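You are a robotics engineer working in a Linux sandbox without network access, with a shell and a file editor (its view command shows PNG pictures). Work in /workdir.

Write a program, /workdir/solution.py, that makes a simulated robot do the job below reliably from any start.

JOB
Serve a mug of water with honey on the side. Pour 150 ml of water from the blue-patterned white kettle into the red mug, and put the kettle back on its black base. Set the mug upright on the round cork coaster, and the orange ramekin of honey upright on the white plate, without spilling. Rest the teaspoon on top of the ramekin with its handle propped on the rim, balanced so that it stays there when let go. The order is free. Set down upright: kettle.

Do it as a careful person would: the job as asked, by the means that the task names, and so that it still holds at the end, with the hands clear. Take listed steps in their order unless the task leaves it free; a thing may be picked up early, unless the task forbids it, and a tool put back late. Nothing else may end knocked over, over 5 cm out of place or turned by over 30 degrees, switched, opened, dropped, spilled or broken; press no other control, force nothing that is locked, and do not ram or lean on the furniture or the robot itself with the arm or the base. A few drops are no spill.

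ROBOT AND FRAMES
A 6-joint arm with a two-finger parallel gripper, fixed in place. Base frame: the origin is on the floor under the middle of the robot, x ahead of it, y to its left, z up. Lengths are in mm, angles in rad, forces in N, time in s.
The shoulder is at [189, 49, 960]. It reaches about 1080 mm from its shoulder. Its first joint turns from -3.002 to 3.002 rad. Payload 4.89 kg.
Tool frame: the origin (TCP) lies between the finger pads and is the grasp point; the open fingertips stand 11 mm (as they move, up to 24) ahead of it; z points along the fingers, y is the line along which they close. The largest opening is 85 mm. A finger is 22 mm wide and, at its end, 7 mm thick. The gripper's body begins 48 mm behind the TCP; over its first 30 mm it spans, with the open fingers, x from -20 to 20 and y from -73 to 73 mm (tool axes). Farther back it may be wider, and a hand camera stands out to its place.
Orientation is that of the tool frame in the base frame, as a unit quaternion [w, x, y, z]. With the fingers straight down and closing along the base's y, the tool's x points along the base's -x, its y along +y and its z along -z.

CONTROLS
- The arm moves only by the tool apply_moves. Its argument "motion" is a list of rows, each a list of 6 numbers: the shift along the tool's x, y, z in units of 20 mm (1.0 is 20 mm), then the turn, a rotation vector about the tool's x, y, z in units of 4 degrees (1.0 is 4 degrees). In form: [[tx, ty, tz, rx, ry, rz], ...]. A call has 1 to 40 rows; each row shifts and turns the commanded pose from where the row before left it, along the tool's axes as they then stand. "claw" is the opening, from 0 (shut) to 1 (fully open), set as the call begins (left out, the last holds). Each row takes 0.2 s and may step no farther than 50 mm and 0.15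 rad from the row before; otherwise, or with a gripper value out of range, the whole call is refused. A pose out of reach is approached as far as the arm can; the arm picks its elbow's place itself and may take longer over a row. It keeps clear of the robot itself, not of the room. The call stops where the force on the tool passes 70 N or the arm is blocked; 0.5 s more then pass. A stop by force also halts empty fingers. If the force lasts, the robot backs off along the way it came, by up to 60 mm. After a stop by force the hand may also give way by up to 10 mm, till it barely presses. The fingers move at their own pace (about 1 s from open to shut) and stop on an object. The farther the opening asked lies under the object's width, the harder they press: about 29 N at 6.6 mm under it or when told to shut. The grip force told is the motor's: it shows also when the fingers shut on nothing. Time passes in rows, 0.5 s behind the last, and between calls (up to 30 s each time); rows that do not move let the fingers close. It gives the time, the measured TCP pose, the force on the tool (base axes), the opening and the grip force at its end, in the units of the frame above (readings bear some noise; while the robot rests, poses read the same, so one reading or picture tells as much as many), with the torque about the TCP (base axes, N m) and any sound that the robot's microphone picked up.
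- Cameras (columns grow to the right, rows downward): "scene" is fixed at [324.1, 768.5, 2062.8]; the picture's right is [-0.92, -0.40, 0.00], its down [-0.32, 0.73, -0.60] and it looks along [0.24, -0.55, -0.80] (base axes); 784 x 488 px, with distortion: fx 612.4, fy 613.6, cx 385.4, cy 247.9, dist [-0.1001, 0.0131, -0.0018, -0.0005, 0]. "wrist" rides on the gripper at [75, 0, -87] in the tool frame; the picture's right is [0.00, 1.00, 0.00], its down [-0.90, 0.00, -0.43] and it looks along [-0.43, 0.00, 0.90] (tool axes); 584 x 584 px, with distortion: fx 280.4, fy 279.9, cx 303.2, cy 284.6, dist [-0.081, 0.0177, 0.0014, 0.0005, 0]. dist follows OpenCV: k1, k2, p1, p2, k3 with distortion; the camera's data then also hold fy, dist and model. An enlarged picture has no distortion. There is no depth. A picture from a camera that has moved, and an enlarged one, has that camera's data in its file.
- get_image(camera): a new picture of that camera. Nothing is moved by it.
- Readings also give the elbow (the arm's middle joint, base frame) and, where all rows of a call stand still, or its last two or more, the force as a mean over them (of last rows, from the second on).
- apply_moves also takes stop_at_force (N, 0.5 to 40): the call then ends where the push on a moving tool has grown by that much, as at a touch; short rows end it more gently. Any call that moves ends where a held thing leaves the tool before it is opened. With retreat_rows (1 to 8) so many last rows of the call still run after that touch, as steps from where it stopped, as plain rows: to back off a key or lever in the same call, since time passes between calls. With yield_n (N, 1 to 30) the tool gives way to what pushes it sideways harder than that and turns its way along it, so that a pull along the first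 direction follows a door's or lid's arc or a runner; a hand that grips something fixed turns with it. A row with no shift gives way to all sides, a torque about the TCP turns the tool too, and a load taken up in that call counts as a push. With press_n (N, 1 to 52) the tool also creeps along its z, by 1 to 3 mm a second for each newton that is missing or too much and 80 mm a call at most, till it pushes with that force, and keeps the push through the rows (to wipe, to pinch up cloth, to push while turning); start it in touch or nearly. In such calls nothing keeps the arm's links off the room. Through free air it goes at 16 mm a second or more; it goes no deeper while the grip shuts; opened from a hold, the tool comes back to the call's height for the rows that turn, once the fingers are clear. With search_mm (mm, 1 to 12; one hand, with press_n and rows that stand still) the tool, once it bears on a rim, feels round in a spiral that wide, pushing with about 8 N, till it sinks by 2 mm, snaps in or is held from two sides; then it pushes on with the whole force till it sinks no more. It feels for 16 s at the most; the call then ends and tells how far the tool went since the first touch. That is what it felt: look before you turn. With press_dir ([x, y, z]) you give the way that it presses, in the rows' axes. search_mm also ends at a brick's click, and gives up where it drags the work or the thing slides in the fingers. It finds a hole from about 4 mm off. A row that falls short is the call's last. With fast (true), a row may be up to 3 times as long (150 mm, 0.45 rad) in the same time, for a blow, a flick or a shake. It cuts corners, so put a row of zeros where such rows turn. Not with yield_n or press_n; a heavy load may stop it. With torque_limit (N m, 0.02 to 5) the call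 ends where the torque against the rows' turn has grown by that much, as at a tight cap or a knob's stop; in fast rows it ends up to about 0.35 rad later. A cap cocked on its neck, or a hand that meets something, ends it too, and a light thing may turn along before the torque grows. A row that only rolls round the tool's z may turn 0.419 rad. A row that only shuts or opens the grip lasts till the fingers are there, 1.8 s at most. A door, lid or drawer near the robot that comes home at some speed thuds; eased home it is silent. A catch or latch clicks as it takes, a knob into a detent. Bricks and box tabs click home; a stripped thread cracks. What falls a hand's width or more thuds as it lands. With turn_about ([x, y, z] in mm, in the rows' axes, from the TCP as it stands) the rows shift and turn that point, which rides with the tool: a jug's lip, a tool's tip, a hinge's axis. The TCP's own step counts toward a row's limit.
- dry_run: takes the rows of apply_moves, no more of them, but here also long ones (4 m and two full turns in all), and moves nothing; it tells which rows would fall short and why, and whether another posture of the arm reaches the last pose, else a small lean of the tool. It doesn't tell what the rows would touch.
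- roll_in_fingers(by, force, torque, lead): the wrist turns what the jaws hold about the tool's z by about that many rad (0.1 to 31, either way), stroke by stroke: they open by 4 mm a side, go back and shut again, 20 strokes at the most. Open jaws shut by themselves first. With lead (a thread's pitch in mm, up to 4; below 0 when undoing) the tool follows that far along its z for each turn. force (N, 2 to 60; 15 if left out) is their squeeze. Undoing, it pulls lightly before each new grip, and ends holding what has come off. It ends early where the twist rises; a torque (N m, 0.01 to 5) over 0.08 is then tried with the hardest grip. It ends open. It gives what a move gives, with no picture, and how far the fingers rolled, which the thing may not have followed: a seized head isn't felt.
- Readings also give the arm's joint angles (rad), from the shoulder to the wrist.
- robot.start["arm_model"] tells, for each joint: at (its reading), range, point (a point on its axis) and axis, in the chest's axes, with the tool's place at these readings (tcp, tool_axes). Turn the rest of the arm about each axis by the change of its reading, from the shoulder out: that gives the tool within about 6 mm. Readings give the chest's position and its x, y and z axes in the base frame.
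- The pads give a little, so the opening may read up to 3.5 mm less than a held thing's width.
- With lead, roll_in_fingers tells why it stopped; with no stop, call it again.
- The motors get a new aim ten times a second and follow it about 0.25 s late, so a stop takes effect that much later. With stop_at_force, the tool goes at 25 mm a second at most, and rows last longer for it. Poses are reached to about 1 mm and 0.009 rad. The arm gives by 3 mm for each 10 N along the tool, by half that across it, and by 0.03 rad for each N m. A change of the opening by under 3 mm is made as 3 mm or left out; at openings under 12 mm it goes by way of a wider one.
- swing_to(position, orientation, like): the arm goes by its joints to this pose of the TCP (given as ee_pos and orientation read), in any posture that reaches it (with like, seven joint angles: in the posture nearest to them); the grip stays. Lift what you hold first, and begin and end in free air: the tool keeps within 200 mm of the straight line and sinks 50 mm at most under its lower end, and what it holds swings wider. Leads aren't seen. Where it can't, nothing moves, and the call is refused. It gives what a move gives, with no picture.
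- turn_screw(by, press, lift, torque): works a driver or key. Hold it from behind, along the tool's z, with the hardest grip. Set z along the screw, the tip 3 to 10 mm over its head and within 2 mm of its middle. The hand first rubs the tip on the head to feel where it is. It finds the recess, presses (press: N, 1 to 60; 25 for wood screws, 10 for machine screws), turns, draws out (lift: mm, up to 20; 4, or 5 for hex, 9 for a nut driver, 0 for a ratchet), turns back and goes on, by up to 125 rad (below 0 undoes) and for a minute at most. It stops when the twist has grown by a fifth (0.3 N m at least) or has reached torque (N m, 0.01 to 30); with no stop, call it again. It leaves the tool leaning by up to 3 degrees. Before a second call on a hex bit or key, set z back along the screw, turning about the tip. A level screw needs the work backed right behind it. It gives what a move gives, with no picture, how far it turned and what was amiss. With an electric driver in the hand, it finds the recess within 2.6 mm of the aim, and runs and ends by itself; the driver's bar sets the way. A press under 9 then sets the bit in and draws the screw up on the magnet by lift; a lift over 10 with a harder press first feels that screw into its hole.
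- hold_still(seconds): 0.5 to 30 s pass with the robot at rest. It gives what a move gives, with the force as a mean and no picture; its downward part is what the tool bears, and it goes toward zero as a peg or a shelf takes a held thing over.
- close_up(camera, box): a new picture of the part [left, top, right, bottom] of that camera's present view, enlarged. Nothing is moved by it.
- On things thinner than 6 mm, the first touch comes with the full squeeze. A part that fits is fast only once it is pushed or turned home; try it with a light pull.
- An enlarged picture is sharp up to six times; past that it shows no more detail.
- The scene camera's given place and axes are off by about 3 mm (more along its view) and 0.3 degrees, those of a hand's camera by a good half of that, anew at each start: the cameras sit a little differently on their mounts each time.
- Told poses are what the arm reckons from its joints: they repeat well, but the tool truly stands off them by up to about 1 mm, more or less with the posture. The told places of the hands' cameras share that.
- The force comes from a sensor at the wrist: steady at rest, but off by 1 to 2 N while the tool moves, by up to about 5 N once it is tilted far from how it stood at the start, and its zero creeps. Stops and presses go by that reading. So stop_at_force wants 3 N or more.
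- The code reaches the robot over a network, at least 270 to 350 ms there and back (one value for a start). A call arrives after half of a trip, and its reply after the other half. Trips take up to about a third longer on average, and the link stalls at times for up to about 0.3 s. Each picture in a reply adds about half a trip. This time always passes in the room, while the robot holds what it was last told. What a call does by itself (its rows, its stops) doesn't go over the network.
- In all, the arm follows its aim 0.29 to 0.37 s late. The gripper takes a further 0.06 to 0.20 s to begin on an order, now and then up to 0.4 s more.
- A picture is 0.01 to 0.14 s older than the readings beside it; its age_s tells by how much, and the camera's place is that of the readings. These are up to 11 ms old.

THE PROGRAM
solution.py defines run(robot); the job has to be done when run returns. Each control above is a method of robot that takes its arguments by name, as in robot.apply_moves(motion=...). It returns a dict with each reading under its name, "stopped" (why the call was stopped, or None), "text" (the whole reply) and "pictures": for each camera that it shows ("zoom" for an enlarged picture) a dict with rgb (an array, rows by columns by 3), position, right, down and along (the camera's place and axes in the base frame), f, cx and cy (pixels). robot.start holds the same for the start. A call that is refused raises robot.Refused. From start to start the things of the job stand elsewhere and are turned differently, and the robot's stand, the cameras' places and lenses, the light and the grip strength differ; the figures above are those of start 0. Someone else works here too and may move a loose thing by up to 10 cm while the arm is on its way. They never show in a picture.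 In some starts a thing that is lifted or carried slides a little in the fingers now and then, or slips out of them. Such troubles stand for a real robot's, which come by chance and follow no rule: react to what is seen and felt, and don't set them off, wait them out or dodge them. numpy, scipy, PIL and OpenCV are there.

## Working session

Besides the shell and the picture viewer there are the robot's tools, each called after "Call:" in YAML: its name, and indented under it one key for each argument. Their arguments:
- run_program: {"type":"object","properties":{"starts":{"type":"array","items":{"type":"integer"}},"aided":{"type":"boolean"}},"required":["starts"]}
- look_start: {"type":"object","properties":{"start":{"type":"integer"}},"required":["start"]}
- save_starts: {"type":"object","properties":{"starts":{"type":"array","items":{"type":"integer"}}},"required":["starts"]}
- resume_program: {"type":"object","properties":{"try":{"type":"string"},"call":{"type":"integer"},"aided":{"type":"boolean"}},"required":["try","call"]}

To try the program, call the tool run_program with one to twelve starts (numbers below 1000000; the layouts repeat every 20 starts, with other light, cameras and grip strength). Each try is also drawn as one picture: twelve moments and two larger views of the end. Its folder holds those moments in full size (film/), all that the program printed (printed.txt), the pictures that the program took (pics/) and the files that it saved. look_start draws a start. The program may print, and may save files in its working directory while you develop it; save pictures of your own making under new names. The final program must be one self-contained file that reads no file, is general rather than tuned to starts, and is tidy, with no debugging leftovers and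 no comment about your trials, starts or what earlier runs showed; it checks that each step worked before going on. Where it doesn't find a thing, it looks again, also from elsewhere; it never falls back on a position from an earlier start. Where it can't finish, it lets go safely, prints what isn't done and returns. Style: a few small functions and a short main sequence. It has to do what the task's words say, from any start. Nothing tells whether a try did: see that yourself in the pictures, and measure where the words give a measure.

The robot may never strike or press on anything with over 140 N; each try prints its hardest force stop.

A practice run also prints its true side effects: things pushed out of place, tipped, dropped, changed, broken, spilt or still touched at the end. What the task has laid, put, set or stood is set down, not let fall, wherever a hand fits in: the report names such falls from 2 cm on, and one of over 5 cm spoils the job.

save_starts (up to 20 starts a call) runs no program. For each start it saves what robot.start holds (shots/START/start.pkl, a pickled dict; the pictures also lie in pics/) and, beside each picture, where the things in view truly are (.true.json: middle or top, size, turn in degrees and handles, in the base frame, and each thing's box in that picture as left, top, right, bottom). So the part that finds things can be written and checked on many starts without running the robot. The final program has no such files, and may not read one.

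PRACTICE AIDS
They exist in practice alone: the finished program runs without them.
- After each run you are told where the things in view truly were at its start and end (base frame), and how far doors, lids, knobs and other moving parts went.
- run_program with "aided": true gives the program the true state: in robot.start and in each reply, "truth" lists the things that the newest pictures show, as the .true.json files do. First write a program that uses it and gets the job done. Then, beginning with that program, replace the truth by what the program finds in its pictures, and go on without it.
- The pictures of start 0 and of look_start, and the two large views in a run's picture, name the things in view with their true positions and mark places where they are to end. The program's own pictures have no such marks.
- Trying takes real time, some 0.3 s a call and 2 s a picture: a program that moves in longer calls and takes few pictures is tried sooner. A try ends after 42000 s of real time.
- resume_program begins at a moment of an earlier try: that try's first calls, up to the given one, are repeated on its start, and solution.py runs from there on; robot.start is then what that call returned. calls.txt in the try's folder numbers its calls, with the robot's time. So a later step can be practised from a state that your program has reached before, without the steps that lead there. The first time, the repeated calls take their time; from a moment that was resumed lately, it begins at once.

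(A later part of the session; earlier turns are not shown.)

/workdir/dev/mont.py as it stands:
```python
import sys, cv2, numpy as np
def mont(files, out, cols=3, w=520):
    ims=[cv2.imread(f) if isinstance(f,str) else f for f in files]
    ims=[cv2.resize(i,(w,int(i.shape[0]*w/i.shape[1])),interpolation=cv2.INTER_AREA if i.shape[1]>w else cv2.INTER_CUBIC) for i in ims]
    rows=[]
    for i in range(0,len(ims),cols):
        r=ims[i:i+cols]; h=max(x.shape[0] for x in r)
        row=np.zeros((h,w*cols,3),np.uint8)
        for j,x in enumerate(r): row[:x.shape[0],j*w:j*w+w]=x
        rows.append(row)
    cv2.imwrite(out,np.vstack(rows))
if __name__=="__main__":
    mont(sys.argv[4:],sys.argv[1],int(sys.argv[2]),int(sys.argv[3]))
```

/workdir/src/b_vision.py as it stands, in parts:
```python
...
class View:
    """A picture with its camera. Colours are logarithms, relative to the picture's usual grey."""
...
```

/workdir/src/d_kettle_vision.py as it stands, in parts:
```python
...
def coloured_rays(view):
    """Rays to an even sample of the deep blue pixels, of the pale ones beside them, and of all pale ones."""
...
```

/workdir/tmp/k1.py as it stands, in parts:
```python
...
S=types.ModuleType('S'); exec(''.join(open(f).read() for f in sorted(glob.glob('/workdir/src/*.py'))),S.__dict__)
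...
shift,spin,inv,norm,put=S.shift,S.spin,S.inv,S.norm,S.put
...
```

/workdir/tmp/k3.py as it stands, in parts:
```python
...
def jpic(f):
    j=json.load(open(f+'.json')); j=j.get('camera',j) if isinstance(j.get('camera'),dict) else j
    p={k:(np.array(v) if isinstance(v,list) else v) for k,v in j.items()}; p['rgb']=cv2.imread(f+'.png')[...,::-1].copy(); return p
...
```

```bash
cd /workdir && cat src/g_carry.py src/h_pour.py src/z_main.py
```

```text
# ---------------------------------------------------------------- carrying the mug, the ramekin and the spoon

TURNS = (0, 30, -30, 60, -60, 85, -85)      # of the hand, from straight away from the robot
CARRY_HEIGHT = {"mug": 30, "ramekin": 32, "spoon": 66}
# How wide the fingers open for each thing, and how far they draw back to be clear of it.
OPEN = {"mug": (30, 55), "ramekin": (30, 45), "spoon": (20, 45), "kettle": (54, 70)}
RIM = {"mug": (38.3, 79, 0), "ramekin": (39.5, 41.5, 15)}       # radius and height of the pinch, lean of the wall
SPOON_SEAT = shift(-10.5, 0, 0)     # on the ramekin: the bowl on one side of the rim, the handle on the other


def grips(name, thing):
    """Poses of the hand astride a rim, away from any handle, or astride the spoon's neck."""
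    if name == "spoon":
        for turn in sorted((0, 180), key=lambda turn: -np.cos(np.radians(bearing(thing[:, 0]) + turn - outward(thing)))):
            yield thing @ shift(16, 0, 25) @ spin("z", turn) @ spin("y", 180)
        return
    radius, height, lean = RIM[name]
    for pitch, turn, side in product((0, 20, 35), TURNS, (1, -1)):
        pinch = shift(*thing[:3, 3]) @ spin("z", outward(thing) + turn) @ shift(0, side * radius, height)
        if name != "mug" or (inv(thing) @ pinch)[0, 3] < 5:
            yield pinch @ spin("x", -side * lean) @ spin("y", 180 - pitch) @ shift(0, 0, -10)


def pick_up(arm, name):
    thing = find(arm, name)
    _, grip = arm.travel(([raised(grip, 52), grip] for grip in grips(name, thing)), touching=name, gap=30)
    now = spot(arm.look(), name, thing, 6)
    if now is None:
        raise Trouble(f"the {name} has moved")
    change = now @ inv(thing) if name == "spoon" else shift(*(now - thing)[:3, 3])
    arm.things[name], arm.held = change @ thing, name
    if name == "spoon":
        arm.move(raised(change @ grip, 10), touch=5, gap=20)
        arm.move(raised(change @ grip, -8), speed=8, touch=4)
        arm.move(raised(arm.pose, 2))
    else:
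        arm.move(raised(change @ grip, 35))
        arm.move(change @ grip, touch=6)
    if norm((inv(change @ grip) @ arm.pose)[:3, 3]) > 5:
        raise Trouble(f"the fingers did not get astride the {name}")
    arm.grip(0)
    arm.in_hand = inv(arm.pose) @ arm.things[name]
    arm.move(raised(arm.pose, COUNTER + CARRY_HEIGHT[name] - thing[2, 3]), speed=40)
    if not arm.gripping:
        raise Trouble(f"the {name} is not in the hand")


def ways_down(arm, place):
    """For each turn of the hand, its poses over a place and with the held thing standing there."""
    own_turn = bearing(-inv(arm.in_hand)[:, 0])
    for turn in TURNS:
        seat = SPOON_SEAT if arm.held == "spoon" else np.eye(4)
        down = shift(*place[:3, 3]) @ spin("z", outward(place) + turn - own_turn) @ seat @ inv(arm.in_hand)
        yield [raised(down, COUNTER + CARRY_HEIGHT[arm.held] - place[2, 3]), down]


def beside(arm, hand, place):
    """The hand's pose, shifted level till the camera sees a place past the thing that it holds."""
    ray = hand[:3, :3] @ [-0.1, -arm.in_hand[1, 3] / 130, 1]
    eye = put(hand, CAMERA)
    return shift(*(place[:3, 3] - eye - ray * (place[2, 3] - eye[2]) / ray[2])) @ hand


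def carry_to(arm, support):
    """Carry the held thing over its support, following that by sight; the pose in which to set it down."""
    rise = 0
    for _ in range(5):
        before = arm.things[support]
        place = raised(before, SEAT[support])
        _, over, down = arm.travel(([beside(arm, raised(over, rise), place), over, down]
                                    for over, down in ways_down(arm, place)), touching=support, speed=120)
        now = spot(arm.look(), support, before, 10 if rise == 0 else 130)
        if now is not None and apart(now, before) < 15:
            arm.things[support], change = now, shift(*(now - before)[:3, 3])
            arm.move(change @ over)
            return change @ down
        arm.things[support], rise = (before, rise + 70) if now is None else (now, 0)
    raise Trouble(f"the {support} is not to be seen")


def set_down(arm, down, force=4):
    """Lower the held thing till it is borne, and let go."""
    arm.move(raised(down, -10), speed=6 if arm.held == "spoon" else 12, touch=force)
    if not (arm.stopped and arm.gripping):
        raise Trouble(f"the {arm.held} was not felt to land")
    arm.things[arm.held] = down @ arm.in_hand
    release(arm)


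def release(arm):
    gap, back = OPEN[arm.held]
    arm.grip(gap)
    arm.held = None
    arm.move(arm.pose @ shift(0, 0, -back), speed=70)


def lies_on(arm, name, support):
    """Look whether the thing is in its place on the support."""
    view = look_at(arm, support, arm.things[support], slant=30 if support == "coaster" else 8)
    under = spot(view, support, arm.things[support], 12)
    thing = None if under is None else spot(view, name, raised(under, SEAT[support]), 25)
    if thing is None:
        return False
    arm.things[name], arm.things[support] = thing, under
    return apart(thing @ inv(SPOON_SEAT) if name == "spoon" else thing, under) < 10


def serve(arm, name, support):
    """Put a thing on its support, unless it is there."""
    if name in arm.things and apart(arm.things[name], arm.things[support]) < 30 and lies_on(arm, name, support):
        return
    find(arm, support)
    pick_up(arm, name)
    set_down(arm, carry_to(arm, support))
    if not lies_on(arm, name, support):
        raise Trouble(f"the {name} is not on the {support}")


def bring_mug(arm):
    """Stand the mug on a free part of the counter where the arm has room to pour."""
    others = [(find(arm, "coaster"), 48), (arm.things["ramekin"], 80), (arm.things["plate"], 125)]
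    sites = [arm.room @ shift(x, y, COUNTER) for x, y in ((0, 470), (50, 500), (70, 430), (-50, 430), (40, 590))]
    site = max(sites, key=lambda site: min(70, *(apart(site, other) - radius for other, radius in others)))
    if apart(find(arm, "mug"), site) > 50:
        pick_up(arm, "mug")
        set_down(arm, arm.travel(ways_down(arm, site), speed=120)[1])
        if apart(find(arm, "mug"), site) > 50:
            raise Trouble("the mug is not where it was put")


# ---------------------------------------------------------------- the kettle
# It hangs from its handle like a pendulum, so the fingers stay level, and the camera tells how it sits in them.

PAST_KETTLE = np.array([-0.534, 0.413, 0.738])      # a line of sight of the hand's camera that stays free
POUR_HEADINGS = (105, 90, 120, 75, 135, 60, 45)
FOOT, MIDDLE = (0, 0, 0), (0, 0, 90)
CARRY_TILT = 20


def turn_wrist(arm, level):
    """Take the posture for a level hand, or that for a hand that points down."""
    if (arm.joints[4] < 0) != level:
        down = arm.solve(HUB, arm.zero)
        flipped = np.r_[down[:3], down[3] - np.pi / 2, -0.5, 0.8]
        arm.travel([[arm.links(down if level else flipped)[0]]])
        arm.swing(flipped if level else down)


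def level_hand(heading, roll):
    """A hand that comes from the left of a kettle with this heading of its spout."""
    return spin("z", heading) @ spin("y", roll) @ spin("x", 90) @ spin("z", 180)


def heading_of(hand):
    return bearing(hand[:, 2]) + 90


def pitch_of(kettle):
    return bearing([kettle[2, 2], -kettle[2, 0]])


def holding(arm, point, place, heading, tilt):
    """The hand's pose that tilts the kettle so far, with one of its points at a place."""
    up = arm.in_hand[:3, 2]
    hand = level_hand(heading, bearing([-up[1], up[0]]) + tilt)
    return shift(*(place - put(hand @ arm.in_hand, point))) @ hand


def track(arm):
    """Look how the kettle sits in the hand, for it swings and turns in the fingers."""
    pivot = inv(arm.in_hand)[:3, 3]
    guesses = [nudged(arm.pose @ arm.in_hand, pivot, (0, 0, 0, swing, tilt, swing))
               for tilt, swing in product((0, -12, 12, -24, 24), (0, 8, -8))]
    kettle = best_kettle(arm.look(), guesses, pivot, (2, 2, 4, 6, 8, 6))
    if kettle is None or not arm.gripping:
        raise Trouble("the kettle is not in the hand")
    arm.in_hand = inv(arm.pose) @ kettle
    return kettle


def take_kettle(arm):
    """Lift the kettle with one finger through its handle; its weight in g."""
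    find_kettle(arm)
    turn_wrist(arm, level=True)
    before = arm.things["kettle"]
    grips = [before @ shift(-122, 0, 116) @ level_hand(askew, 55) @ shift(0, 0, -2) for askew in (5, 10, 15)]
    _, grip, _ = arm.travel(([grip @ shift(0, 0, -95), grip, raised(grip, 50)] for grip in grips),
                            touching="kettle", gap=OPEN["kettle"][0])
    tare, _ = arm.weigh()
    kettle = best_kettle(arm.look(), [before])
    if kettle is None or apart(kettle, before) > 25:
        raise Trouble("the kettle has moved")
    kettle = standing(kettle)
    grip = kettle @ inv(before) @ grip
    arm.things.update(kettle=kettle, base=raised(kettle, -SEAT["base"]))
    arm.held, arm.in_hand = "kettle", inv(grip) @ kettle
    arm.move(grip @ shift(0, 0, -45))
    arm.move(grip, touch=8)
    if arm.stopped:
        raise Trouble("the fingers did not get astride the kettle's handle")
    arm.grip(0)
    arm.move(raised(arm.pose, 45), speed=20)
    load, _ = arm.weigh()
    kettle = track(arm)
    away = put(kettle, MIDDLE) + (-130, 0, 20)
    arm.move(holding(arm, MIDDLE, away, heading_of(grip) + 15, CARRY_TILT), speed=70, turn=15)
    track(arm)
    return load - tare


def peek(arm, name, headings, tilt, height):
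    """Look past the held kettle whether a thing is still in its place, and follow it if it is not."""
    def hand_for(heading):
        hand = holding(arm, FOOT, np.zeros(3), heading, tilt)
        ray, top = hand[:3, :3] @ PAST_KETTLE, put(before, (0, 0, SIZE[name][1]))
        return shift(*(top + ray * height / ray[2] - put(hand, CAMERA))) @ hand

    for _ in range(3):
        before = arm.things[name]
        arm.travel(([hand_for(heading)] for heading in headings), speed=90, turn=15)
        track(arm)
        now = spot(arm.look(), name, before, 130)
        if now is None or apart(now, before) < 10:
            return now is not None
        arm.things[name] = shift(*(now - before)[:3, 3]) @ before
    return False


def pouring(arm, heading, tilt):
    """The hand's pose for the tilted kettle, with its spout as low over the mug as its body allows."""
    height = 93 + np.interp(tilt, [20, 45, 55, 62, 70, 75], [190, 135, 80, 32, 16, 12])
    place = arm.things["mug"][:3, 3] + put(spin("z", heading), (-14, 0, height))
    return holding(arm, SPOUT, place, heading, tilt)


def let_run(arm, pose, amount):
    """Tilt to a pose and rest while water runs, till this amount is out or the flow ebbs; how much has run.

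    The scale's zero jumps with every move, so only changes at rest are used, and the flow
    is reckoned back to the move and on to the next one.
    """
    readings = [arm.weigh(pose)]
    track(arm)
    while True:
        readings.append(arm.weigh())
        loads, times = np.array(readings).T
        flows = -np.diff(loads) / np.diff(times)
        run = 1.5 * flows[0] + loads[0] - loads[-1] + 1.5 * flows[-1]
        if run + flows[-1] > amount or flows[-1] < 2.5:
            return run


def pour(arm, amount, weight):
    """Tilt the kettle step by step till about this amount has run; the heavier it is, the sooner that begins."""
    if not peek(arm, "mug", POUR_HEADINGS, CARRY_TILT, 225):
        raise Trouble("the mug is not in its place")
    start, *_ = arm.travel(([pouring(arm, heading, tilt) for tilt in (CARRY_TILT, 45, 62, 80, 105)]
                            for heading in POUR_HEADINGS), touching="mug", speed=90, turn=15)
    heading, dry, poured = heading_of(start), 66 - (weight - 1550) / 25, 0
    for _ in range(60):
        tilt = pitch_of(arm.pose @ arm.in_hand)
        if tilt < dry - 1:
            arm.move(pouring(arm, heading, min(tilt + (18 if tilt < 35 else 9), dry + 2)), speed=70, turn=15)
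            track(arm)
        else:
            run = let_run(arm, pouring(arm, heading, tilt + np.clip((amount - poured) / 35, 1, 2.5)), amount - poured)
            poured += run if poured or run > 8 else 0
        if poured > amount - 5 or tilt > 100:
            return


def right_kettle(arm):
    """Tilt the kettle back around its middle, a little higher than it is, till it is seen to be upright."""
    kettle = arm.pose @ arm.in_hand
    middle = put(kettle, MIDDLE) + (0, 0, 20)
    for _ in range(9):
        if pitch_of(kettle) < 3:
            return
        arm.move(holding(arm, MIDDLE, middle, heading_of(arm.pose), max(-2, pitch_of(kettle) - 25)), speed=90, turn=20)
        kettle = track(arm)


def return_kettle(arm):
    right_kettle(arm)
    turn = bearing(arm.things["kettle"][:, 0])
    peek(arm, "base", turn + np.array([50, 65, 35, 80]), 0, 215)
    home = put(arm.things["base"], (0, 0, SEAT["base"]))
    over, _ = arm.travel(([holding(arm, FOOT, home + (0, 0, rise), turn + askew, 0) for rise in (40, 0)]
                          for askew in (5, 12, 19, 26)), speed=80, turn=12)
    track(arm)
    for _ in range(5):
        arm.move(holding(arm, FOOT, home + (0, 0, 20), heading_of(over), 0), speed=40, turn=10)
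        kettle = track(arm)
        if norm(kettle[:2, 3] - home[:2]) < 2.5 and abs(pitch_of(kettle)) < 1.5:
            break
    set_down(arm, shift(*(home - kettle[:3, 3])) @ arm.pose, force=10)
    kettle = best_kettle(arm.look(), [standing(kettle)])
    if kettle is None or tilt_of(kettle) > 2.5 or norm(kettle[:3, 3] - home) > 8:
        raise Trouble("the kettle does not stand on its base")
    turn_wrist(arm, level=False)


def measure(arm):
    """Look into the mug from the side; how many ml it holds."""
    mug = arm.things["mug"]
    view = arm.enlarge(look_at(arm, "mug", mug, slant=32), put(mug, (0, 0, 70)), 65)
    mug = spot(view, "mug", mug, 8)
    if mug is None:
        raise Trouble("the mug has moved")
    return water_in(view, mug)


def serve_water(arm):
    """Pour by the scale, rather too little than too much, and make up for what the level then shows to be missing."""
    bring_mug(arm)
    for _ in range(4):
        missing = WANTED_ML - measure(arm)
        if missing < 10:
            return
        pour(arm, min(missing, 143), take_kettle(arm))
        return_kettle(arm)
    raise Trouble("the mug does not fill")


# ---------------------------------------------------------------- the job

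def let_go(arm):
    """Put back whatever is in the hand, and draw the hand away."""
    if arm.held == "kettle" and arm.gripping:
        return_kettle(arm)
    elif arm.held and arm.gripping:
        down = arm.things[arm.held] @ inv(arm.in_hand)
        arm.travel([[raised(down, CARRY_HEIGHT[arm.held])]], speed=120)
        set_down(arm, down)
    elif arm.held:
        arm.things[arm.held] = shift(*(arm.pose @ arm.in_hand)[:2, 3], COUNTER)
        release(arm)
    turn_wrist(arm, level=False)


def put_down_here(arm):
    set_down(arm, raised(arm.pose, COUNTER - (arm.pose @ arm.in_hand)[2, 3]), force=10)


def works(arm, step, *names):
    try:
        step(arm, *names)
    except (Trouble, arm.robot.Refused) as trouble:
        print(f"Trouble: {trouble}")
        return False
    return True


def attempt(arm, step, *names):
    """Do a step, freeing the hand and starting anew if it goes wrong; whether it got done."""
    for _ in range(4):
        if works(arm, step, *names):
            return True
        if not any(works(arm, let_go) for _ in range(3)) and arm.held and not works(arm, put_down_here):
            break
    return False


def survey(arm):
    view = View(arm.robot.start["pictures"]["scene"])
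    arm.things = {name: scene_guess(view, name) for name in ("mug", "ramekin", "coaster", "plate")}
    find_kettle(arm)
    find(arm, "mug")


def withdraw(arm):
    arm.travel([[HUB]])


def run(robot):
    arm = Arm(robot)
    if not attempt(arm, survey):
        print("Not done: the whole job")
        return
    attempt(arm, serve, "ramekin", "plate")
    done = {"water in the mug, kettle on its base": not arm.held and attempt(arm, serve_water)}
    for name, support in (("mug", "coaster"), ("ramekin", "plate"), ("spoon", "ramekin")):
        done[f"{name} on the {support}"] = not arm.held and attempt(arm, serve, name, support)
    attempt(arm, withdraw)
    print("Done" if all(done.values()) else "Not done: " + "; ".join(part for part in done if not done[part]))
```

```bash
cd /workdir && cat dev/log.py dev/dry.py dev/build.py dev/show.sh tmp/k3.py | cut -c1-200; ls dev tmp runs; nproc
```

```text
# ======== development wrapper ========
import pickle as _pk, sys as _sys, traceback as _tb
np.set_printoptions(suppress=True, precision=1, linewidth=220)
_L = {"calls": [], "t": 0.0, "truth": {}, "states": {}, "views": [], "arm": None}
_NAME = {'mug': 'mug', 'ramekin': 'ramekin', 'coaster': 'cork coaster', 'plate': 'side plate', 'spoon': 'teaspoon', 'kettle': 'ceramic kettle', 'base': 'kettle base'}
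def _p(*a): print("%3d %5.1f" % (len(_L["calls"]), _L["t"]), *a)
def _truth(r):
    t = r.get("truth")
    if t is not None and r.get("pictures"):
        t = t["things"] if isinstance(t, dict) else t
        _L["truth"] = {x["name"]: x for x in t}
class _Robot:
    def __init__(s, robot): s.r = robot; s.start = robot.start; s.Refused = robot.Refused; _truth(s.start)
    def __getattr__(s, name):
        def call(**kw):
            a = _L["arm"]
            if a is not None: _L["states"][len(_L["calls"])] = {k: (dict(v) if k == "things" else v) for k, v in a.__dict__.items() if k != "robot"}
            r = getattr(s.r, name)(**kw); _L["t"] = r.get("time", _L["t"]); _truth(r)
            _L["calls"].append((name, kw, {k: ({c: {x: y for x, y in p.items() if x != "rgb"} for c, p in v.items()} if k == "pictures" else v) for k, v in r.items()}))
            snd = [l for l in r["text"].split("\n") if "sound" in l or "hear" in l]
            if r.get("stopped") or snd or "stop_at_force" in kw or kw.get("claw") == 0:
                _p("   ", name, "STOP" if r.get("stopped") else "", str(r.get("stopped"))[:150], r.get("ee_pos"), "F", r.get("force"), "gap", r.get("finger_gap"), r.get("finger_force"), snd)
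            return r
        return call
def _tr(name, pose):
    t = _L["truth"].get(_NAME.get(name))
    if t is None or pose is None: return "" if t is None else "truth %s" % t["centre"]
    if name == "kettle": return "err c %s h %s tilt %s" % (put(pose, [-6.5, 0, 89]) - t["centre"], put(pose, [-125.6, 0, 115]) - t["handles"][0], t["tilt"])
    c = np.array(t["centre"], float); c[2] = t["foot_top_z"][0]; yaw = t["yaw"] + 90 * (name == "spoon")
    if name == "mug": c[:2] -= 19.5 * np.array([np.cos(np.radians(yaw)), np.sin(np.radians(yaw))])
    return "err %s" % (pose[:3, 3] - c) + (" dyaw %.1f" % ((bearing(pose[:, 0]) - yaw + 180) % 360 - 180) if name in ("mug", "spoon") else "") + " tilt %s" % t["tilt"]
def _wrap(name, show, owner=None):
    f = getattr(owner, name) if owner else globals()[name]
    def g(*a, **k):
        out = f(*a, **k); show(out, *a, **k); return out
    setattr(owner, name, g) if owner else globals().__setitem__(name, g)
def _enter(name):
    f = globals()[name]
    def g(*a, **k):
        _p("==", name, [x if isinstance(x, str) else round(float(x), 1) for x in a[1:] if isinstance(x, (str, float, int))]); return f(*a, **k)
    globals()[name] = g
_wrap("best_circle", lambda o, *a: _L.__setitem__("score", o[1])); _wrap("best_spoon", lambda o, *a: _L.__setitem__("score", o[1]))
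def _spot(o, view, name, near, reach):
    _L["views"].append((len(_L["calls"]), name, near, reach, view.grey, o, _L["score"]))
    _p("spot", name, reach, "score %.2f" % _L["score"], None if o is None else o[:3, 3], _tr(name, o))
_wrap("spot", _spot)
def _kettle(o, view, guesses, *more):
    a = _L["arm"]
    if o is None: return _p("kettle None", len(coloured_rays(view)[0]), _tr("kettle", None))
    h = inv(o) @ a.pose; rays, _, pale = coloured_rays(view)
    _p("kettle", o[:3, 3], "tilt %.1f pitch %.1f beta %.1f" % (tilt_of(o), pitch_of(o), (bearing(o[:, 1]) - 90) % 360), "tcp", h[:3, 3], "phi %.1f psi %.1f lean %.1f" % (np.degrees(np.arctan2(h[2, 0],
       "gap", _L["gap"], "agree %.2f" % (np.sum(off_pattern(o, view.eye, rays) < .7) / (len(rays) + np.sum(off_pattern(o, view.eye, pale[norm(np.cross(pale, put(o, [0, 0, 90]) - view.eye), axis=1) < 1
_wrap("best_kettle", _kettle)
_wrap("note", lambda o, a, r: _L.update(gap=r["finger_gap"], arm=a if hasattr(a, "in_hand") else _L["arm"]), Arm)
_wrap("water_in", lambda o, v, m: _p("WATER %.1f" % o, "view %.1f" % np.degrees(np.arcsin((v.eye[2] - m[2, 3] - 93) / norm(v.eye - put(m, [0, 0, 93]))))))
_wrap("weigh", lambda o, a, *s: _p("      load %.1f" % o[0], "roll %.2f" % bearing([-a.pose[2, 1], a.pose[2, 0]]), "moved" if s else ""), Arm)
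_wrap("let_run", lambda o, a, p, n: _p("run %.1f of %.1f" % (o, n)))
_wrap("spot_kettle", lambda o, a: _p("spot_kettle", None if o is None else (o[:3, 3], round(bearing(o[:, 0]), 1))))
_wrap("lies_on", lambda o, a, n, s: _p("lies_on", n, s, o))
for _n in ("serve", "pick_up", "carry_to", "set_down", "bring_mug", "take_kettle", "peek", "measure", "pour", "right_kettle", "return_kettle"): _enter(_n)
_run = run
def run(robot):
    try: globals().get("_main", _run)(_Robot(robot))
    except Exception: print(_tb.format_exc())
    _L.pop("arm"); _pk.dump(_L, open("log.pkl", "wb"))
_D = {"n": 0}
def pour(arm, amount, weight):
    _p("weight %.0f" % weight); _D["n"] += 1
    if not peek(arm, "mug", POUR_HEADINGS, CARRY_TILT, 225):
        raise Trouble("the mug is not in its place")
    start, *_ = arm.travel(([pouring(arm, heading, tilt) for tilt in (CARRY_TILT, 45, 62, 80, 105)]
                            for heading in POUR_HEADINGS), touching="mug", speed=90, turn=15)
    track(arm)
_measure = measure
def measure(arm):
    _measure(arm); return 150 * _D["n"]
import sys,glob
src=''.join(open(f).read() for f in sorted(glob.glob('/workdir/src/*.py')))
for extra in sys.argv[1:]: src+='\n\n'+open(extra).read()
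open('/workdir/solution.py','w').write(src); print(len(src.split('\n')),'lines')
#!/bin/bash
# compact print of the last run
d=${1:-$(ls -d runs/* | tail -1)}
sed -E 's/kettle \[[^]]*\] //; s/ +/ /g; s/\[ /[/g' $d/printed.txt | cut -c1-${2:-170}
from k1 import *
def jpic(f):
    j=json.load(open(f+'.json')); j=j.get('camera',j) if isinstance(j.get('camera'),dict) else j
    p={k:(np.array(v) if isinstance(v,list) else v) for k,v in j.items()}; p['rgb']=cv2.imread(f+'.png')[...,::-1].copy(); return p
if __name__=='__main__':
  ims=[]
  for f in ('060_zoom','066_wrist'):
    p=jpic('/workdir/runs/010_start0/pics/'+f); v=S.View(p,S.View(jpic('/workdir/runs/010_start0/pics/059_wrist')).grey)
    k=S.best_kettle(v,[shift(1034,-35.5,931)@spin('z',36.8)],np.array([0,0,90]),np.array([10,10,10,3,3,5])); print(k[:3,3],S.tilt_of(k),S.AGREE)
    c=S.bearing(put(inv(k),v.eye))
    A,Z=np.meshgrid(np.radians(c+np.arange(-70,70,.16)),np.arange(185,-5,-.2)); r=81.1-.075*Z
    P=put(k,np.stack([r*np.cos(A),r*np.sin(A),Z],-1)); uv=v.pixels(P).astype(np.float32); im=cv2.remap(p['rgb'],uv,None,cv2.INTER_LINEAR)
    d=P.reshape(-1,3)-v.eye; m=S.off_pattern(k,v.eye,d/norm(d,axis=1)[:,None]).reshape(A.shape); im[m<.25]=(255,0,0)
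    for z in range(0,190,10): cv2.putText(im,str(z),(2,int((185-z)*5)+4),0,.4,(0,255,0))
    ims.append(im)
  cv2.imwrite('/workdir/tmp/m.png',np.hstack(ims)[...,::-1])
dev:
_state.py
base.py
build.py
dry.py
e1.py
e2.py
e3.py
e4.py
e5.py
e6.py
e7.py
e8.py
f1.py
g0.py
g1.py
kin.py
log.py
mock.py
mont.py
show.sh
state.py
t1.py
t2.py
t3.py

runs:
002_start0
003_start0
004_start0
005_start0
006_start0
007_start0
008_start0
008_start6
008_start8
008_start9
009_start0
010_start0
011_start0
012_start0
013_start0
014_start0
014_start8
015_start1
015_start10
015_start14
015_start2
015_start3
015_start4
015_start5
015_start7

tmp:
a.png
b.png
c1.py
chk.py
g1.py
g2.py
g3.py
g4.py
g5.py
g6.py
g7.py
g8.py
gp.py
k1.py
k2.py
k3.py
lay.py
m.png
m0.png
m1.png
m2.png
m3.png
o.png
p1.py
r1.py
v1.py
v2.py
v3.py
v4.py
2
```

```bash
cd /workdir && cat tmp/k1.py | head -30; ls runs/015_start5/pics | head -40; python3 dev/mont.py tmp/m.png 2 584 runs/015_start5/pics/002_wrist.png runs/015_start5/pics/005_wrist.png runs/015_start5/pics/007_wrist.png runs/015_start5/pics/010_wrist.png; head -30 runs/015_start5/calls.txt | cut -c1-150; ls shots
```

```text
import sys,pickle,glob,types,json,time
S=types.ModuleType('S'); exec(''.join(open(f).read() for f in sorted(glob.glob('/workdir/src/*.py'))),S.__dict__)
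import numpy as np, cv2
from scipy.spatial.transform import Rotation
np.set_printoptions(suppress=True,precision=1,linewidth=200)
shift,spin,inv,norm,put=S.shift,S.spin,S.inv,S.norm,S.put
def views(run):
    """(hand pose, picture, truth, gap, in_hand before) for each wrist picture of a run"""
    L=pickle.load(open(f'/workdir/{run}/log.pkl','rb')); files=sorted(glob.glob(f'/workdir/{run}/pics/*_wrist.png')); out=[]
    calls=[(i,c) for i,c in enumerate(L['calls']) if c[0]=='get_image' and c[1]['camera']=='wrist']
    metas=[np.array(json.load(open(f[:-3]+'json'))['position']) for f in files]; j=len(files)-1
    for i,c in reversed(calls):
        p=dict(c[2]['pictures']['wrist'])
        while j>=0 and norm(metas[j]-p['position'])>.2: j-=1
        if j<0: break
        p['rgb']=cv2.imread(files[j])[...,::-1]; st=L['states'][i]; t=c[2].get('truth'); t=t['things'] if isinstance(t,dict) else t or []
        out.append((i+1,st,p,{x['name']:x for x in t},files[j])); j-=1
    return out[::-1]
def describe(k,hand,T):
    if k is None: return 'None'
    h=inv(k)@hand; t=T.get('ceramic kettle')
    return 'tilt %.1f tcp %s phi %.1f psi %.1f lean %.1f'%(S.tilt_of(k),h[:3,3],np.degrees(np.arctan2(h[2,0],-h[2,1])),S.bearing(h[:,2])+90,-np.degrees(np.arcsin(h[2,2])))+(' err c %s h %s tilt %s'%(put(k,[-6.5,0,89])-t['centre'],put(k,[-125.6,0,115])-t['handles'][0],t['tilt']) if t else '')
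if __name__=='__main__':
    inh=None
    for n,st,p,T,f in views(sys.argv[1]):
        if st['held']!='kettle' and st['in_hand'] is None: continue
        if inh is None: inh=st['in_hand']
        v=S.View(p); t0=time.time(); hand=st['pose']
        piv=inv(inh)[:3,3]; k0=hand@inh
        def g(p,h):
000_scene.json
000_scene.png
000_wrist.json
000_wrist.png
002_wrist.json
002_wrist.png
005_wrist.json
005_wrist.png
007_wrist.json
007_wrist.png
010_wrist.json
010_wrist.png
011_zoom.json
011_zoom.png
014_wrist.json
014_wrist.png
016_wrist.json
016_wrist.png
019_wrist.json
019_wrist.png
021_wrist.json
021_wrist.png
029_wrist.json
029_wrist.png
037_wrist.json
037_wrist.png
039_wrist.json
039_wrist.png
042_wrist.json
042_wrist.png
044_wrist.json
044_wrist.png
046_wrist.json
046_wrist.png
060_wrist.json
060_wrist.png
062_wrist.json
062_wrist.png
063_zoom.json
063_zoom.png
1 3.9 s apply_moves
2 4.2 s get_image
3 6.5 s apply_moves
4 6.8 s get_image
5 9.8 s apply_moves
6 10.1 s get_image
7 12.2 s apply_moves
8 12.5 s get_image
9 13.0 s close_up
10 18.3 s apply_moves
11 18.7 s get_image
12 23.0 s apply_moves
13 23.3 s get_image
14 26.8 s apply_moves
15 27.2 s get_image
16 29.4 s apply_moves
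17 29.7 s get_image
18 31.0 s apply_moves
19 34.2 s apply_moves
20 36.6 s apply_moves
21 38.6 s apply_moves
22 42.1 s apply_moves
23 42.4 s get_image
24 44.4 s apply_moves
25 48.0 s apply_moves
26 50.4 s apply_moves
27 52.1 s apply_moves
28 53.8 s apply_moves
29 54.2 s get_image
30 57.5 s apply_moves
0
1
10
11
12
13
14
15
16
17
18
19
2
3
4
5
6
7
8
9
```

View /workdir/tmp/m.png

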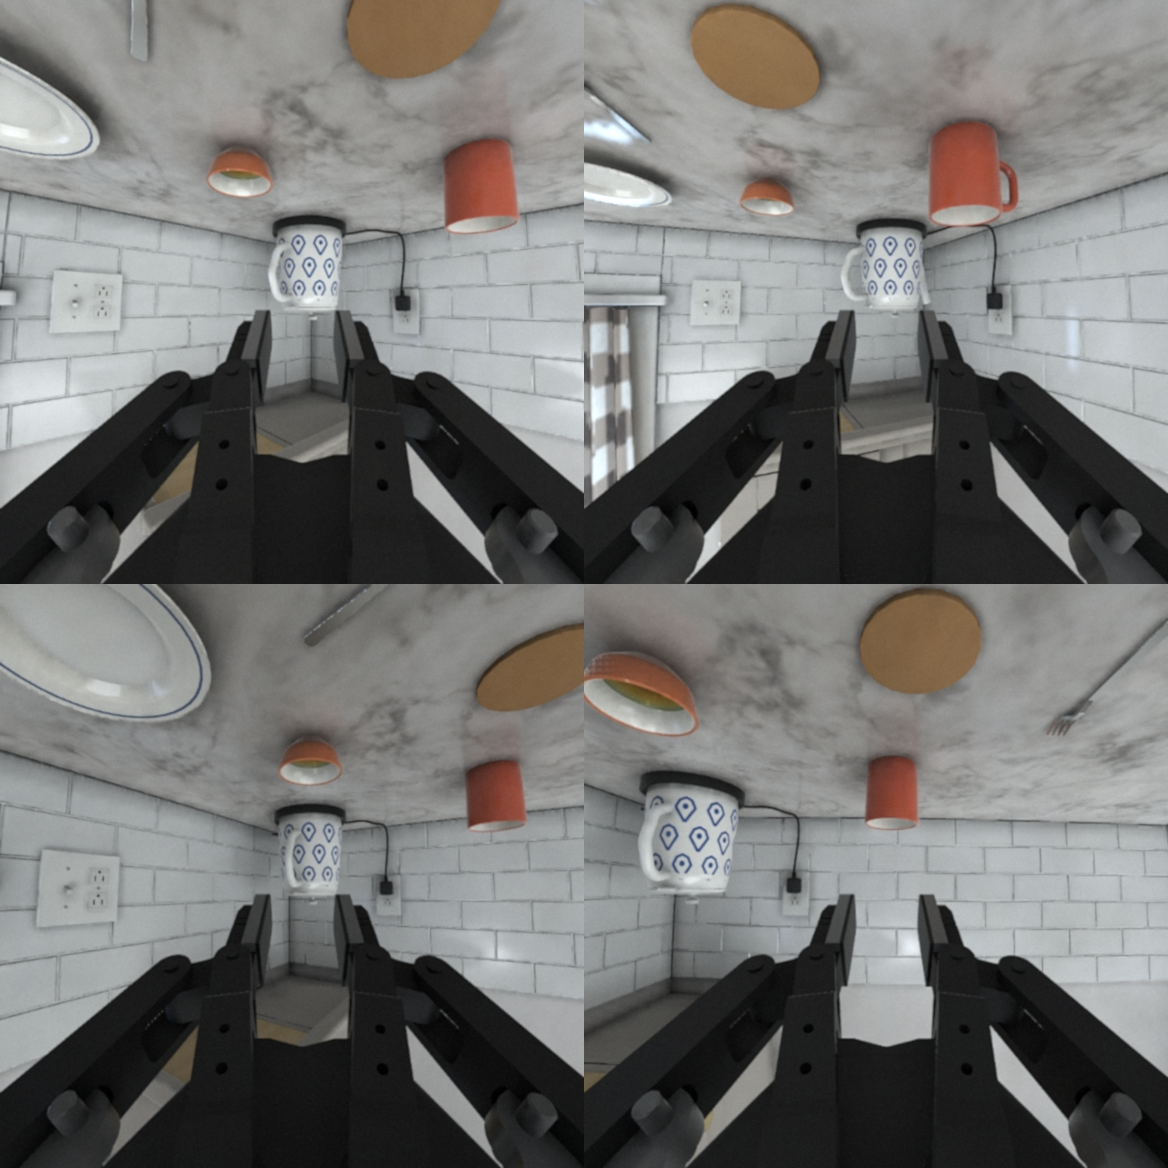

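```bash
cd /workdir/tmp && cat > s1.py <<'E'
from k3 import *
import os
for run in sorted(glob.glob('/workdir/runs/015_*'))+['/workdir/runs/014_start0','/workdir/runs/014_start8']:
    for f in sorted(glob.glob(run+'/pics/*_wrist.png'))[1:(5 if run.endswith('t5') else 2)]:
        v=S.View(jpic(f[:-4]))
        rg,gb,l=np.moveaxis(cv2.GaussianBlur(v.colour,(0,0),.7),-1,0)
        b=np.where(l>-1.2,-(rg+gb),0)
        out=[]
        for n in (30,100,200):
            idx=np.argsort(b.ravel())[-n:]; px=np.c_[idx%584,idx//584]; m=np.median(px,0)
            out.append('%d: thr %.2f med %s share %.2f'%(n,b.ravel()[idx[0]],m,np.mean(norm(px-m,axis=1)<60)))
        print(f[14:],len(S.coloured_rays(v)[0]),out)
E
python3 s1.py; grep -c "spot_kettle None" /workdir/runs/015*/printed.txt
```

```text
015_start1/pics/002_wrist.png 3 ['30: thr 0.32 med [293.5 256.5] share 1.00', '100: thr 0.25 med [294. 259.] share 1.00', '200: thr 0.23 med [295.5 257. ] share 1.00']
015_start10/pics/002_wrist.png 5 ['30: thr 0.33 med [362. 263.] share 1.00', '100: thr 0.26 med [357.5 252. ] share 1.00', '200: thr 0.24 med [357. 253.] share 1.00']
015_start14/pics/002_wrist.png 0 ['30: thr 0.21 med [341. 254.] share 1.00', '100: thr 0.18 med [332.  274.5] share 0.76', '200: thr 0.17 med [336. 266.] share 0.88']
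015_start2/pics/002_wrist.png 0 ['30: thr 0.26 med [328. 262.] share 1.00', '100: thr 0.22 med [324.5 261. ] share 1.00', '200: thr 0.20 med [324.5 260. ] share 1.00']
015_start3/pics/002_wrist.png 30 ['30: thr 0.51 med [347.  258.5] share 1.00', '100: thr 0.41 med [346.  255.5] share 1.00', '200: thr 0.37 med [343.  253.5] share 1.00']
015_start4/pics/002_wrist.png 95 ['30: thr 0.60 med [310.  264.5] share 1.00', '100: thr 0.52 med [310.  256.5] share 1.00', '200: thr 0.45 med [309. 260.] share 1.00']
015_start5/pics/002_wrist.png 0 ['30: thr 0.28 med [309. 253.] share 1.00', '100: thr 0.22 med [309. 253.] share 1.00', '200: thr 0.20 med [308.  258.5] share 0.98']
015_start5/pics/005_wrist.png 0 ['30: thr 0.25 med [306. 265.] share 1.00', '100: thr 0.21 med [306.  257.5] share 1.00', '200: thr 0.20 med [306.  254.5] share 0.92']
015_start5/pics/007_wrist.png 0 ['30: thr 0.25 med [309. 261.] share 1.00', '100: thr 0.21 med [308. 255.] share 0.78', '200: thr 0.20 med [307.  250.5] share 0.73']
015_start5/pics/010_wrist.png 21 ['30: thr 0.49 med [102. 251.] share 1.00', '100: thr 0.37 med [102.  250.5] share 1.00', '200: thr 0.34 med [103. 248.] share 1.00']
015_start7/pics/002_wrist.png 0 ['30: thr 0.26 med [310.  264.5] share 1.00', '100: thr 0.21 med [310. 254.] share 1.00', '200: thr 0.19 med [310.  258.5] share 0.99']
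/workdir/runs/015_start1/printed.txt:0
/workdir/runs/015_start10/printed.txt:0
/workdir/runs/015_start14/printed.txt:3
/workdir/runs/015_start2/printed.txt:6
/workdir/runs/015_start3/printed.txt:0
/workdir/runs/015_start4/printed.txt:0
/workdir/runs/015_start5/printed.txt:6
/workdir/runs/015_start7/printed.txt:6
```

```bash
cd /workdir/tmp && cat > s2.py <<'E'
from k3 import *
for run in sorted(glob.glob('/workdir/runs/015_*')):
    out=[]
    f0=sorted(glob.glob(run+'/pics/*_wrist.png'))
    for f in sorted(glob.glob(run+'/pics/*_zoom.png'))[:1]+f0[20:36:2]:
        g=S.View(jpic(f0[1][:-4])).grey if 'zoom' in f else None
        v=S.View(jpic(f[:-4]),g)
        rg,gb,l=np.moveaxis(cv2.GaussianBlur(v.colour,(0,0),.7),-1,0)
        b=np.sort(np.where(l>-2,-(rg+gb),0).ravel())
        out.append('%s %.2f/%d'%(f.split('/')[-1][:5],b[-100],(b>.4).sum()))
    print(run[14:],*out)
E
python3 s2.py; for r in /workdir/runs/015*; do echo $r $(grep -o "agree [0-9.]*" $r/printed.txt | cut -c7-); done
```

```text
015_start1 003_z 1.03/3861 084_w 1.67/2897 089_w 1.63/3114 092_w 1.68/2918 097_w 1.73/2899 107_w 0.59/496 113_w 0.12/0 122_w 0.12/0 131_w 0.42/115
015_start10 003_z 1.02/3566 084_w 1.71/2742 089_w 1.62/2922 093_w 1.73/2648 101_w 1.40/3467 109_w 0.18/4 114_w 0.15/0 128_w 0.36/51 132_w 0.40/100
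015_start14 008_z 0.48/1285 065_w 0.88/1557 070_w 0.50/246 075_w 0.91/1577 080_w 0.92/1585 085_w 0.90/1502 090_w 0.90/1559 095_w 0.89/1498 100_w 0.54/434
015_start2 011_z 1.07/5211 076_w 1.16/2038 080_w 1.19/1787 085_w 1.57/2006 089_w 1.52/2197 094_w 1.61/2140 104_w 0.48/196 110_w 0.29/30 119_w 0.13/0
015_start3 003_z 1.12/5097 084_w 1.64/1602 089_w 1.59/1970 092_w 1.55/1840 100_w 1.34/3301 108_w 0.35/61 113_w 0.13/0 127_w 0.36/60 131_w 0.42/215
015_start4 003_z 1.18/4908 084_w 1.76/3188 089_w 1.70/3331 092_w 1.69/3418 097_w 1.73/3427 104_w 1.50/4131 113_w 0.71/485 117_w 0.53/138 122_w 0.89/1327
015_start5 011_z 1.15/5976 073_w 0.38/71 089_w 1.73/2479 094_w 1.67/2000 097_w 1.68/2466 102_w 1.58/2691 106_w 1.69/2435 113_w 1.32/3277 121_w 0.21/0
015_start7 011_z 1.13/5840 074_w 0.36/65 090_w 1.63/1927 095_w 1.55/1898 098_w 1.56/2019 102_w 1.63/2086 107_w 1.53/2565 110_w 1.42/2468 118_w 1.11/2905
/workdir/runs/015_start1 0.96 0.96 0.92 0.90 0.90 0.89 0.90 0.90 0.92 0.93 0.90 0.90 0.95
/workdir/runs/015_start10 0.90 0.88 0.93 0.89 0.92 0.94 0.90 0.92 0.89 0.92 0.92 0.95
/workdir/runs/015_start14 0.83
/workdir/runs/015_start2 0.87 0.86 0.93 0.80 0.79 0.79 0.77 0.86 0.88 0.88 0.88 0.92
/workdir/runs/015_start3 0.93 0.92 0.96 0.72 0.72 0.78 0.79 0.82 0.88 0.84 0.87 0.92
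/workdir/runs/015_start4 0.98 0.97 0.97 0.94 0.89 0.94 0.93 0.92 0.95 0.92 0.93 0.92 0.93 0.95
/workdir/runs/015_start5 0.93 0.89 0.95 0.94 0.91 0.92 0.89 0.89 0.89 0.92 0.89 0.96
/workdir/runs/015_start7 0.91 0.89 0.93 0.79 0.67 0.80 0.81 0.81 0.90 0.89 0.89 0.87 0.90
```

```bash
cd /workdir && ls runs/015_start14/pics | grep png | head -12; python3 dev/mont.py tmp/m.png 3 450 runs/015_start14/pics/002_wrist.png runs/015_start14/pics/008_zoom.png runs/015_start14/pics/075_wrist.png runs/015_start2/pics/011_zoom.png runs/015_start7/pics/098_wrist.png runs/015_start3/pics/089_wrist.png; dev/show.sh runs/015_start14 | head -12
```

```text
000_scene.png
000_wrist.png
002_wrist.png
005_wrist.png
007_wrist.png
008_zoom.png
011_wrist.png
012_zoom.png
015_wrist.png
018_wrist.png
020_wrist.png
023_wrist.png
 2 3.7 spot_kettle None
 4 6.4 spot_kettle None
 7 9.8 kettle None 332 truth [1099.0, 31.0, 1020.0]
 7 9.8 spot_kettle None
 10 14.2 tilt 0.1 pitch -0.1 beta 0.9 tcp [-544.3 -74.1 198.5] phi -89.8 psi 134.2 lean 30.1 gap 30.5 agree 0.83 err c [-1.6 2.8 1.4] h [-26.7 71.9 1.2] tilt 0
 10 14.2 spot_kettle (array([1104. , 34.1, 931. ]), np.float64(36.9))
 12 21.4 spot mug 140 score 0.88 [962.5 334.1 915. ] err [-0.9 -1.6 0. ] dyaw -165.6 tilt 0
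 12 21.4 == serve ['ramekin', 'plate']
 14 26.9 spot plate 140 score 1.00 [725.5 -333.9 915. ] err [-2.5 0.1 0. ] tilt 0
 14 26.9 == pick_up ['ramekin']
 16 31.9 spot ramekin 140 score 0.90 [834.3 72.2 915. ] err [-0.7 -0.8 0. ] tilt 0
 18 34.5 spot ramekin 6 score 0.87 [834.3 73.2 915. ] err [-0.7 0.2 0. ] tilt 0
```

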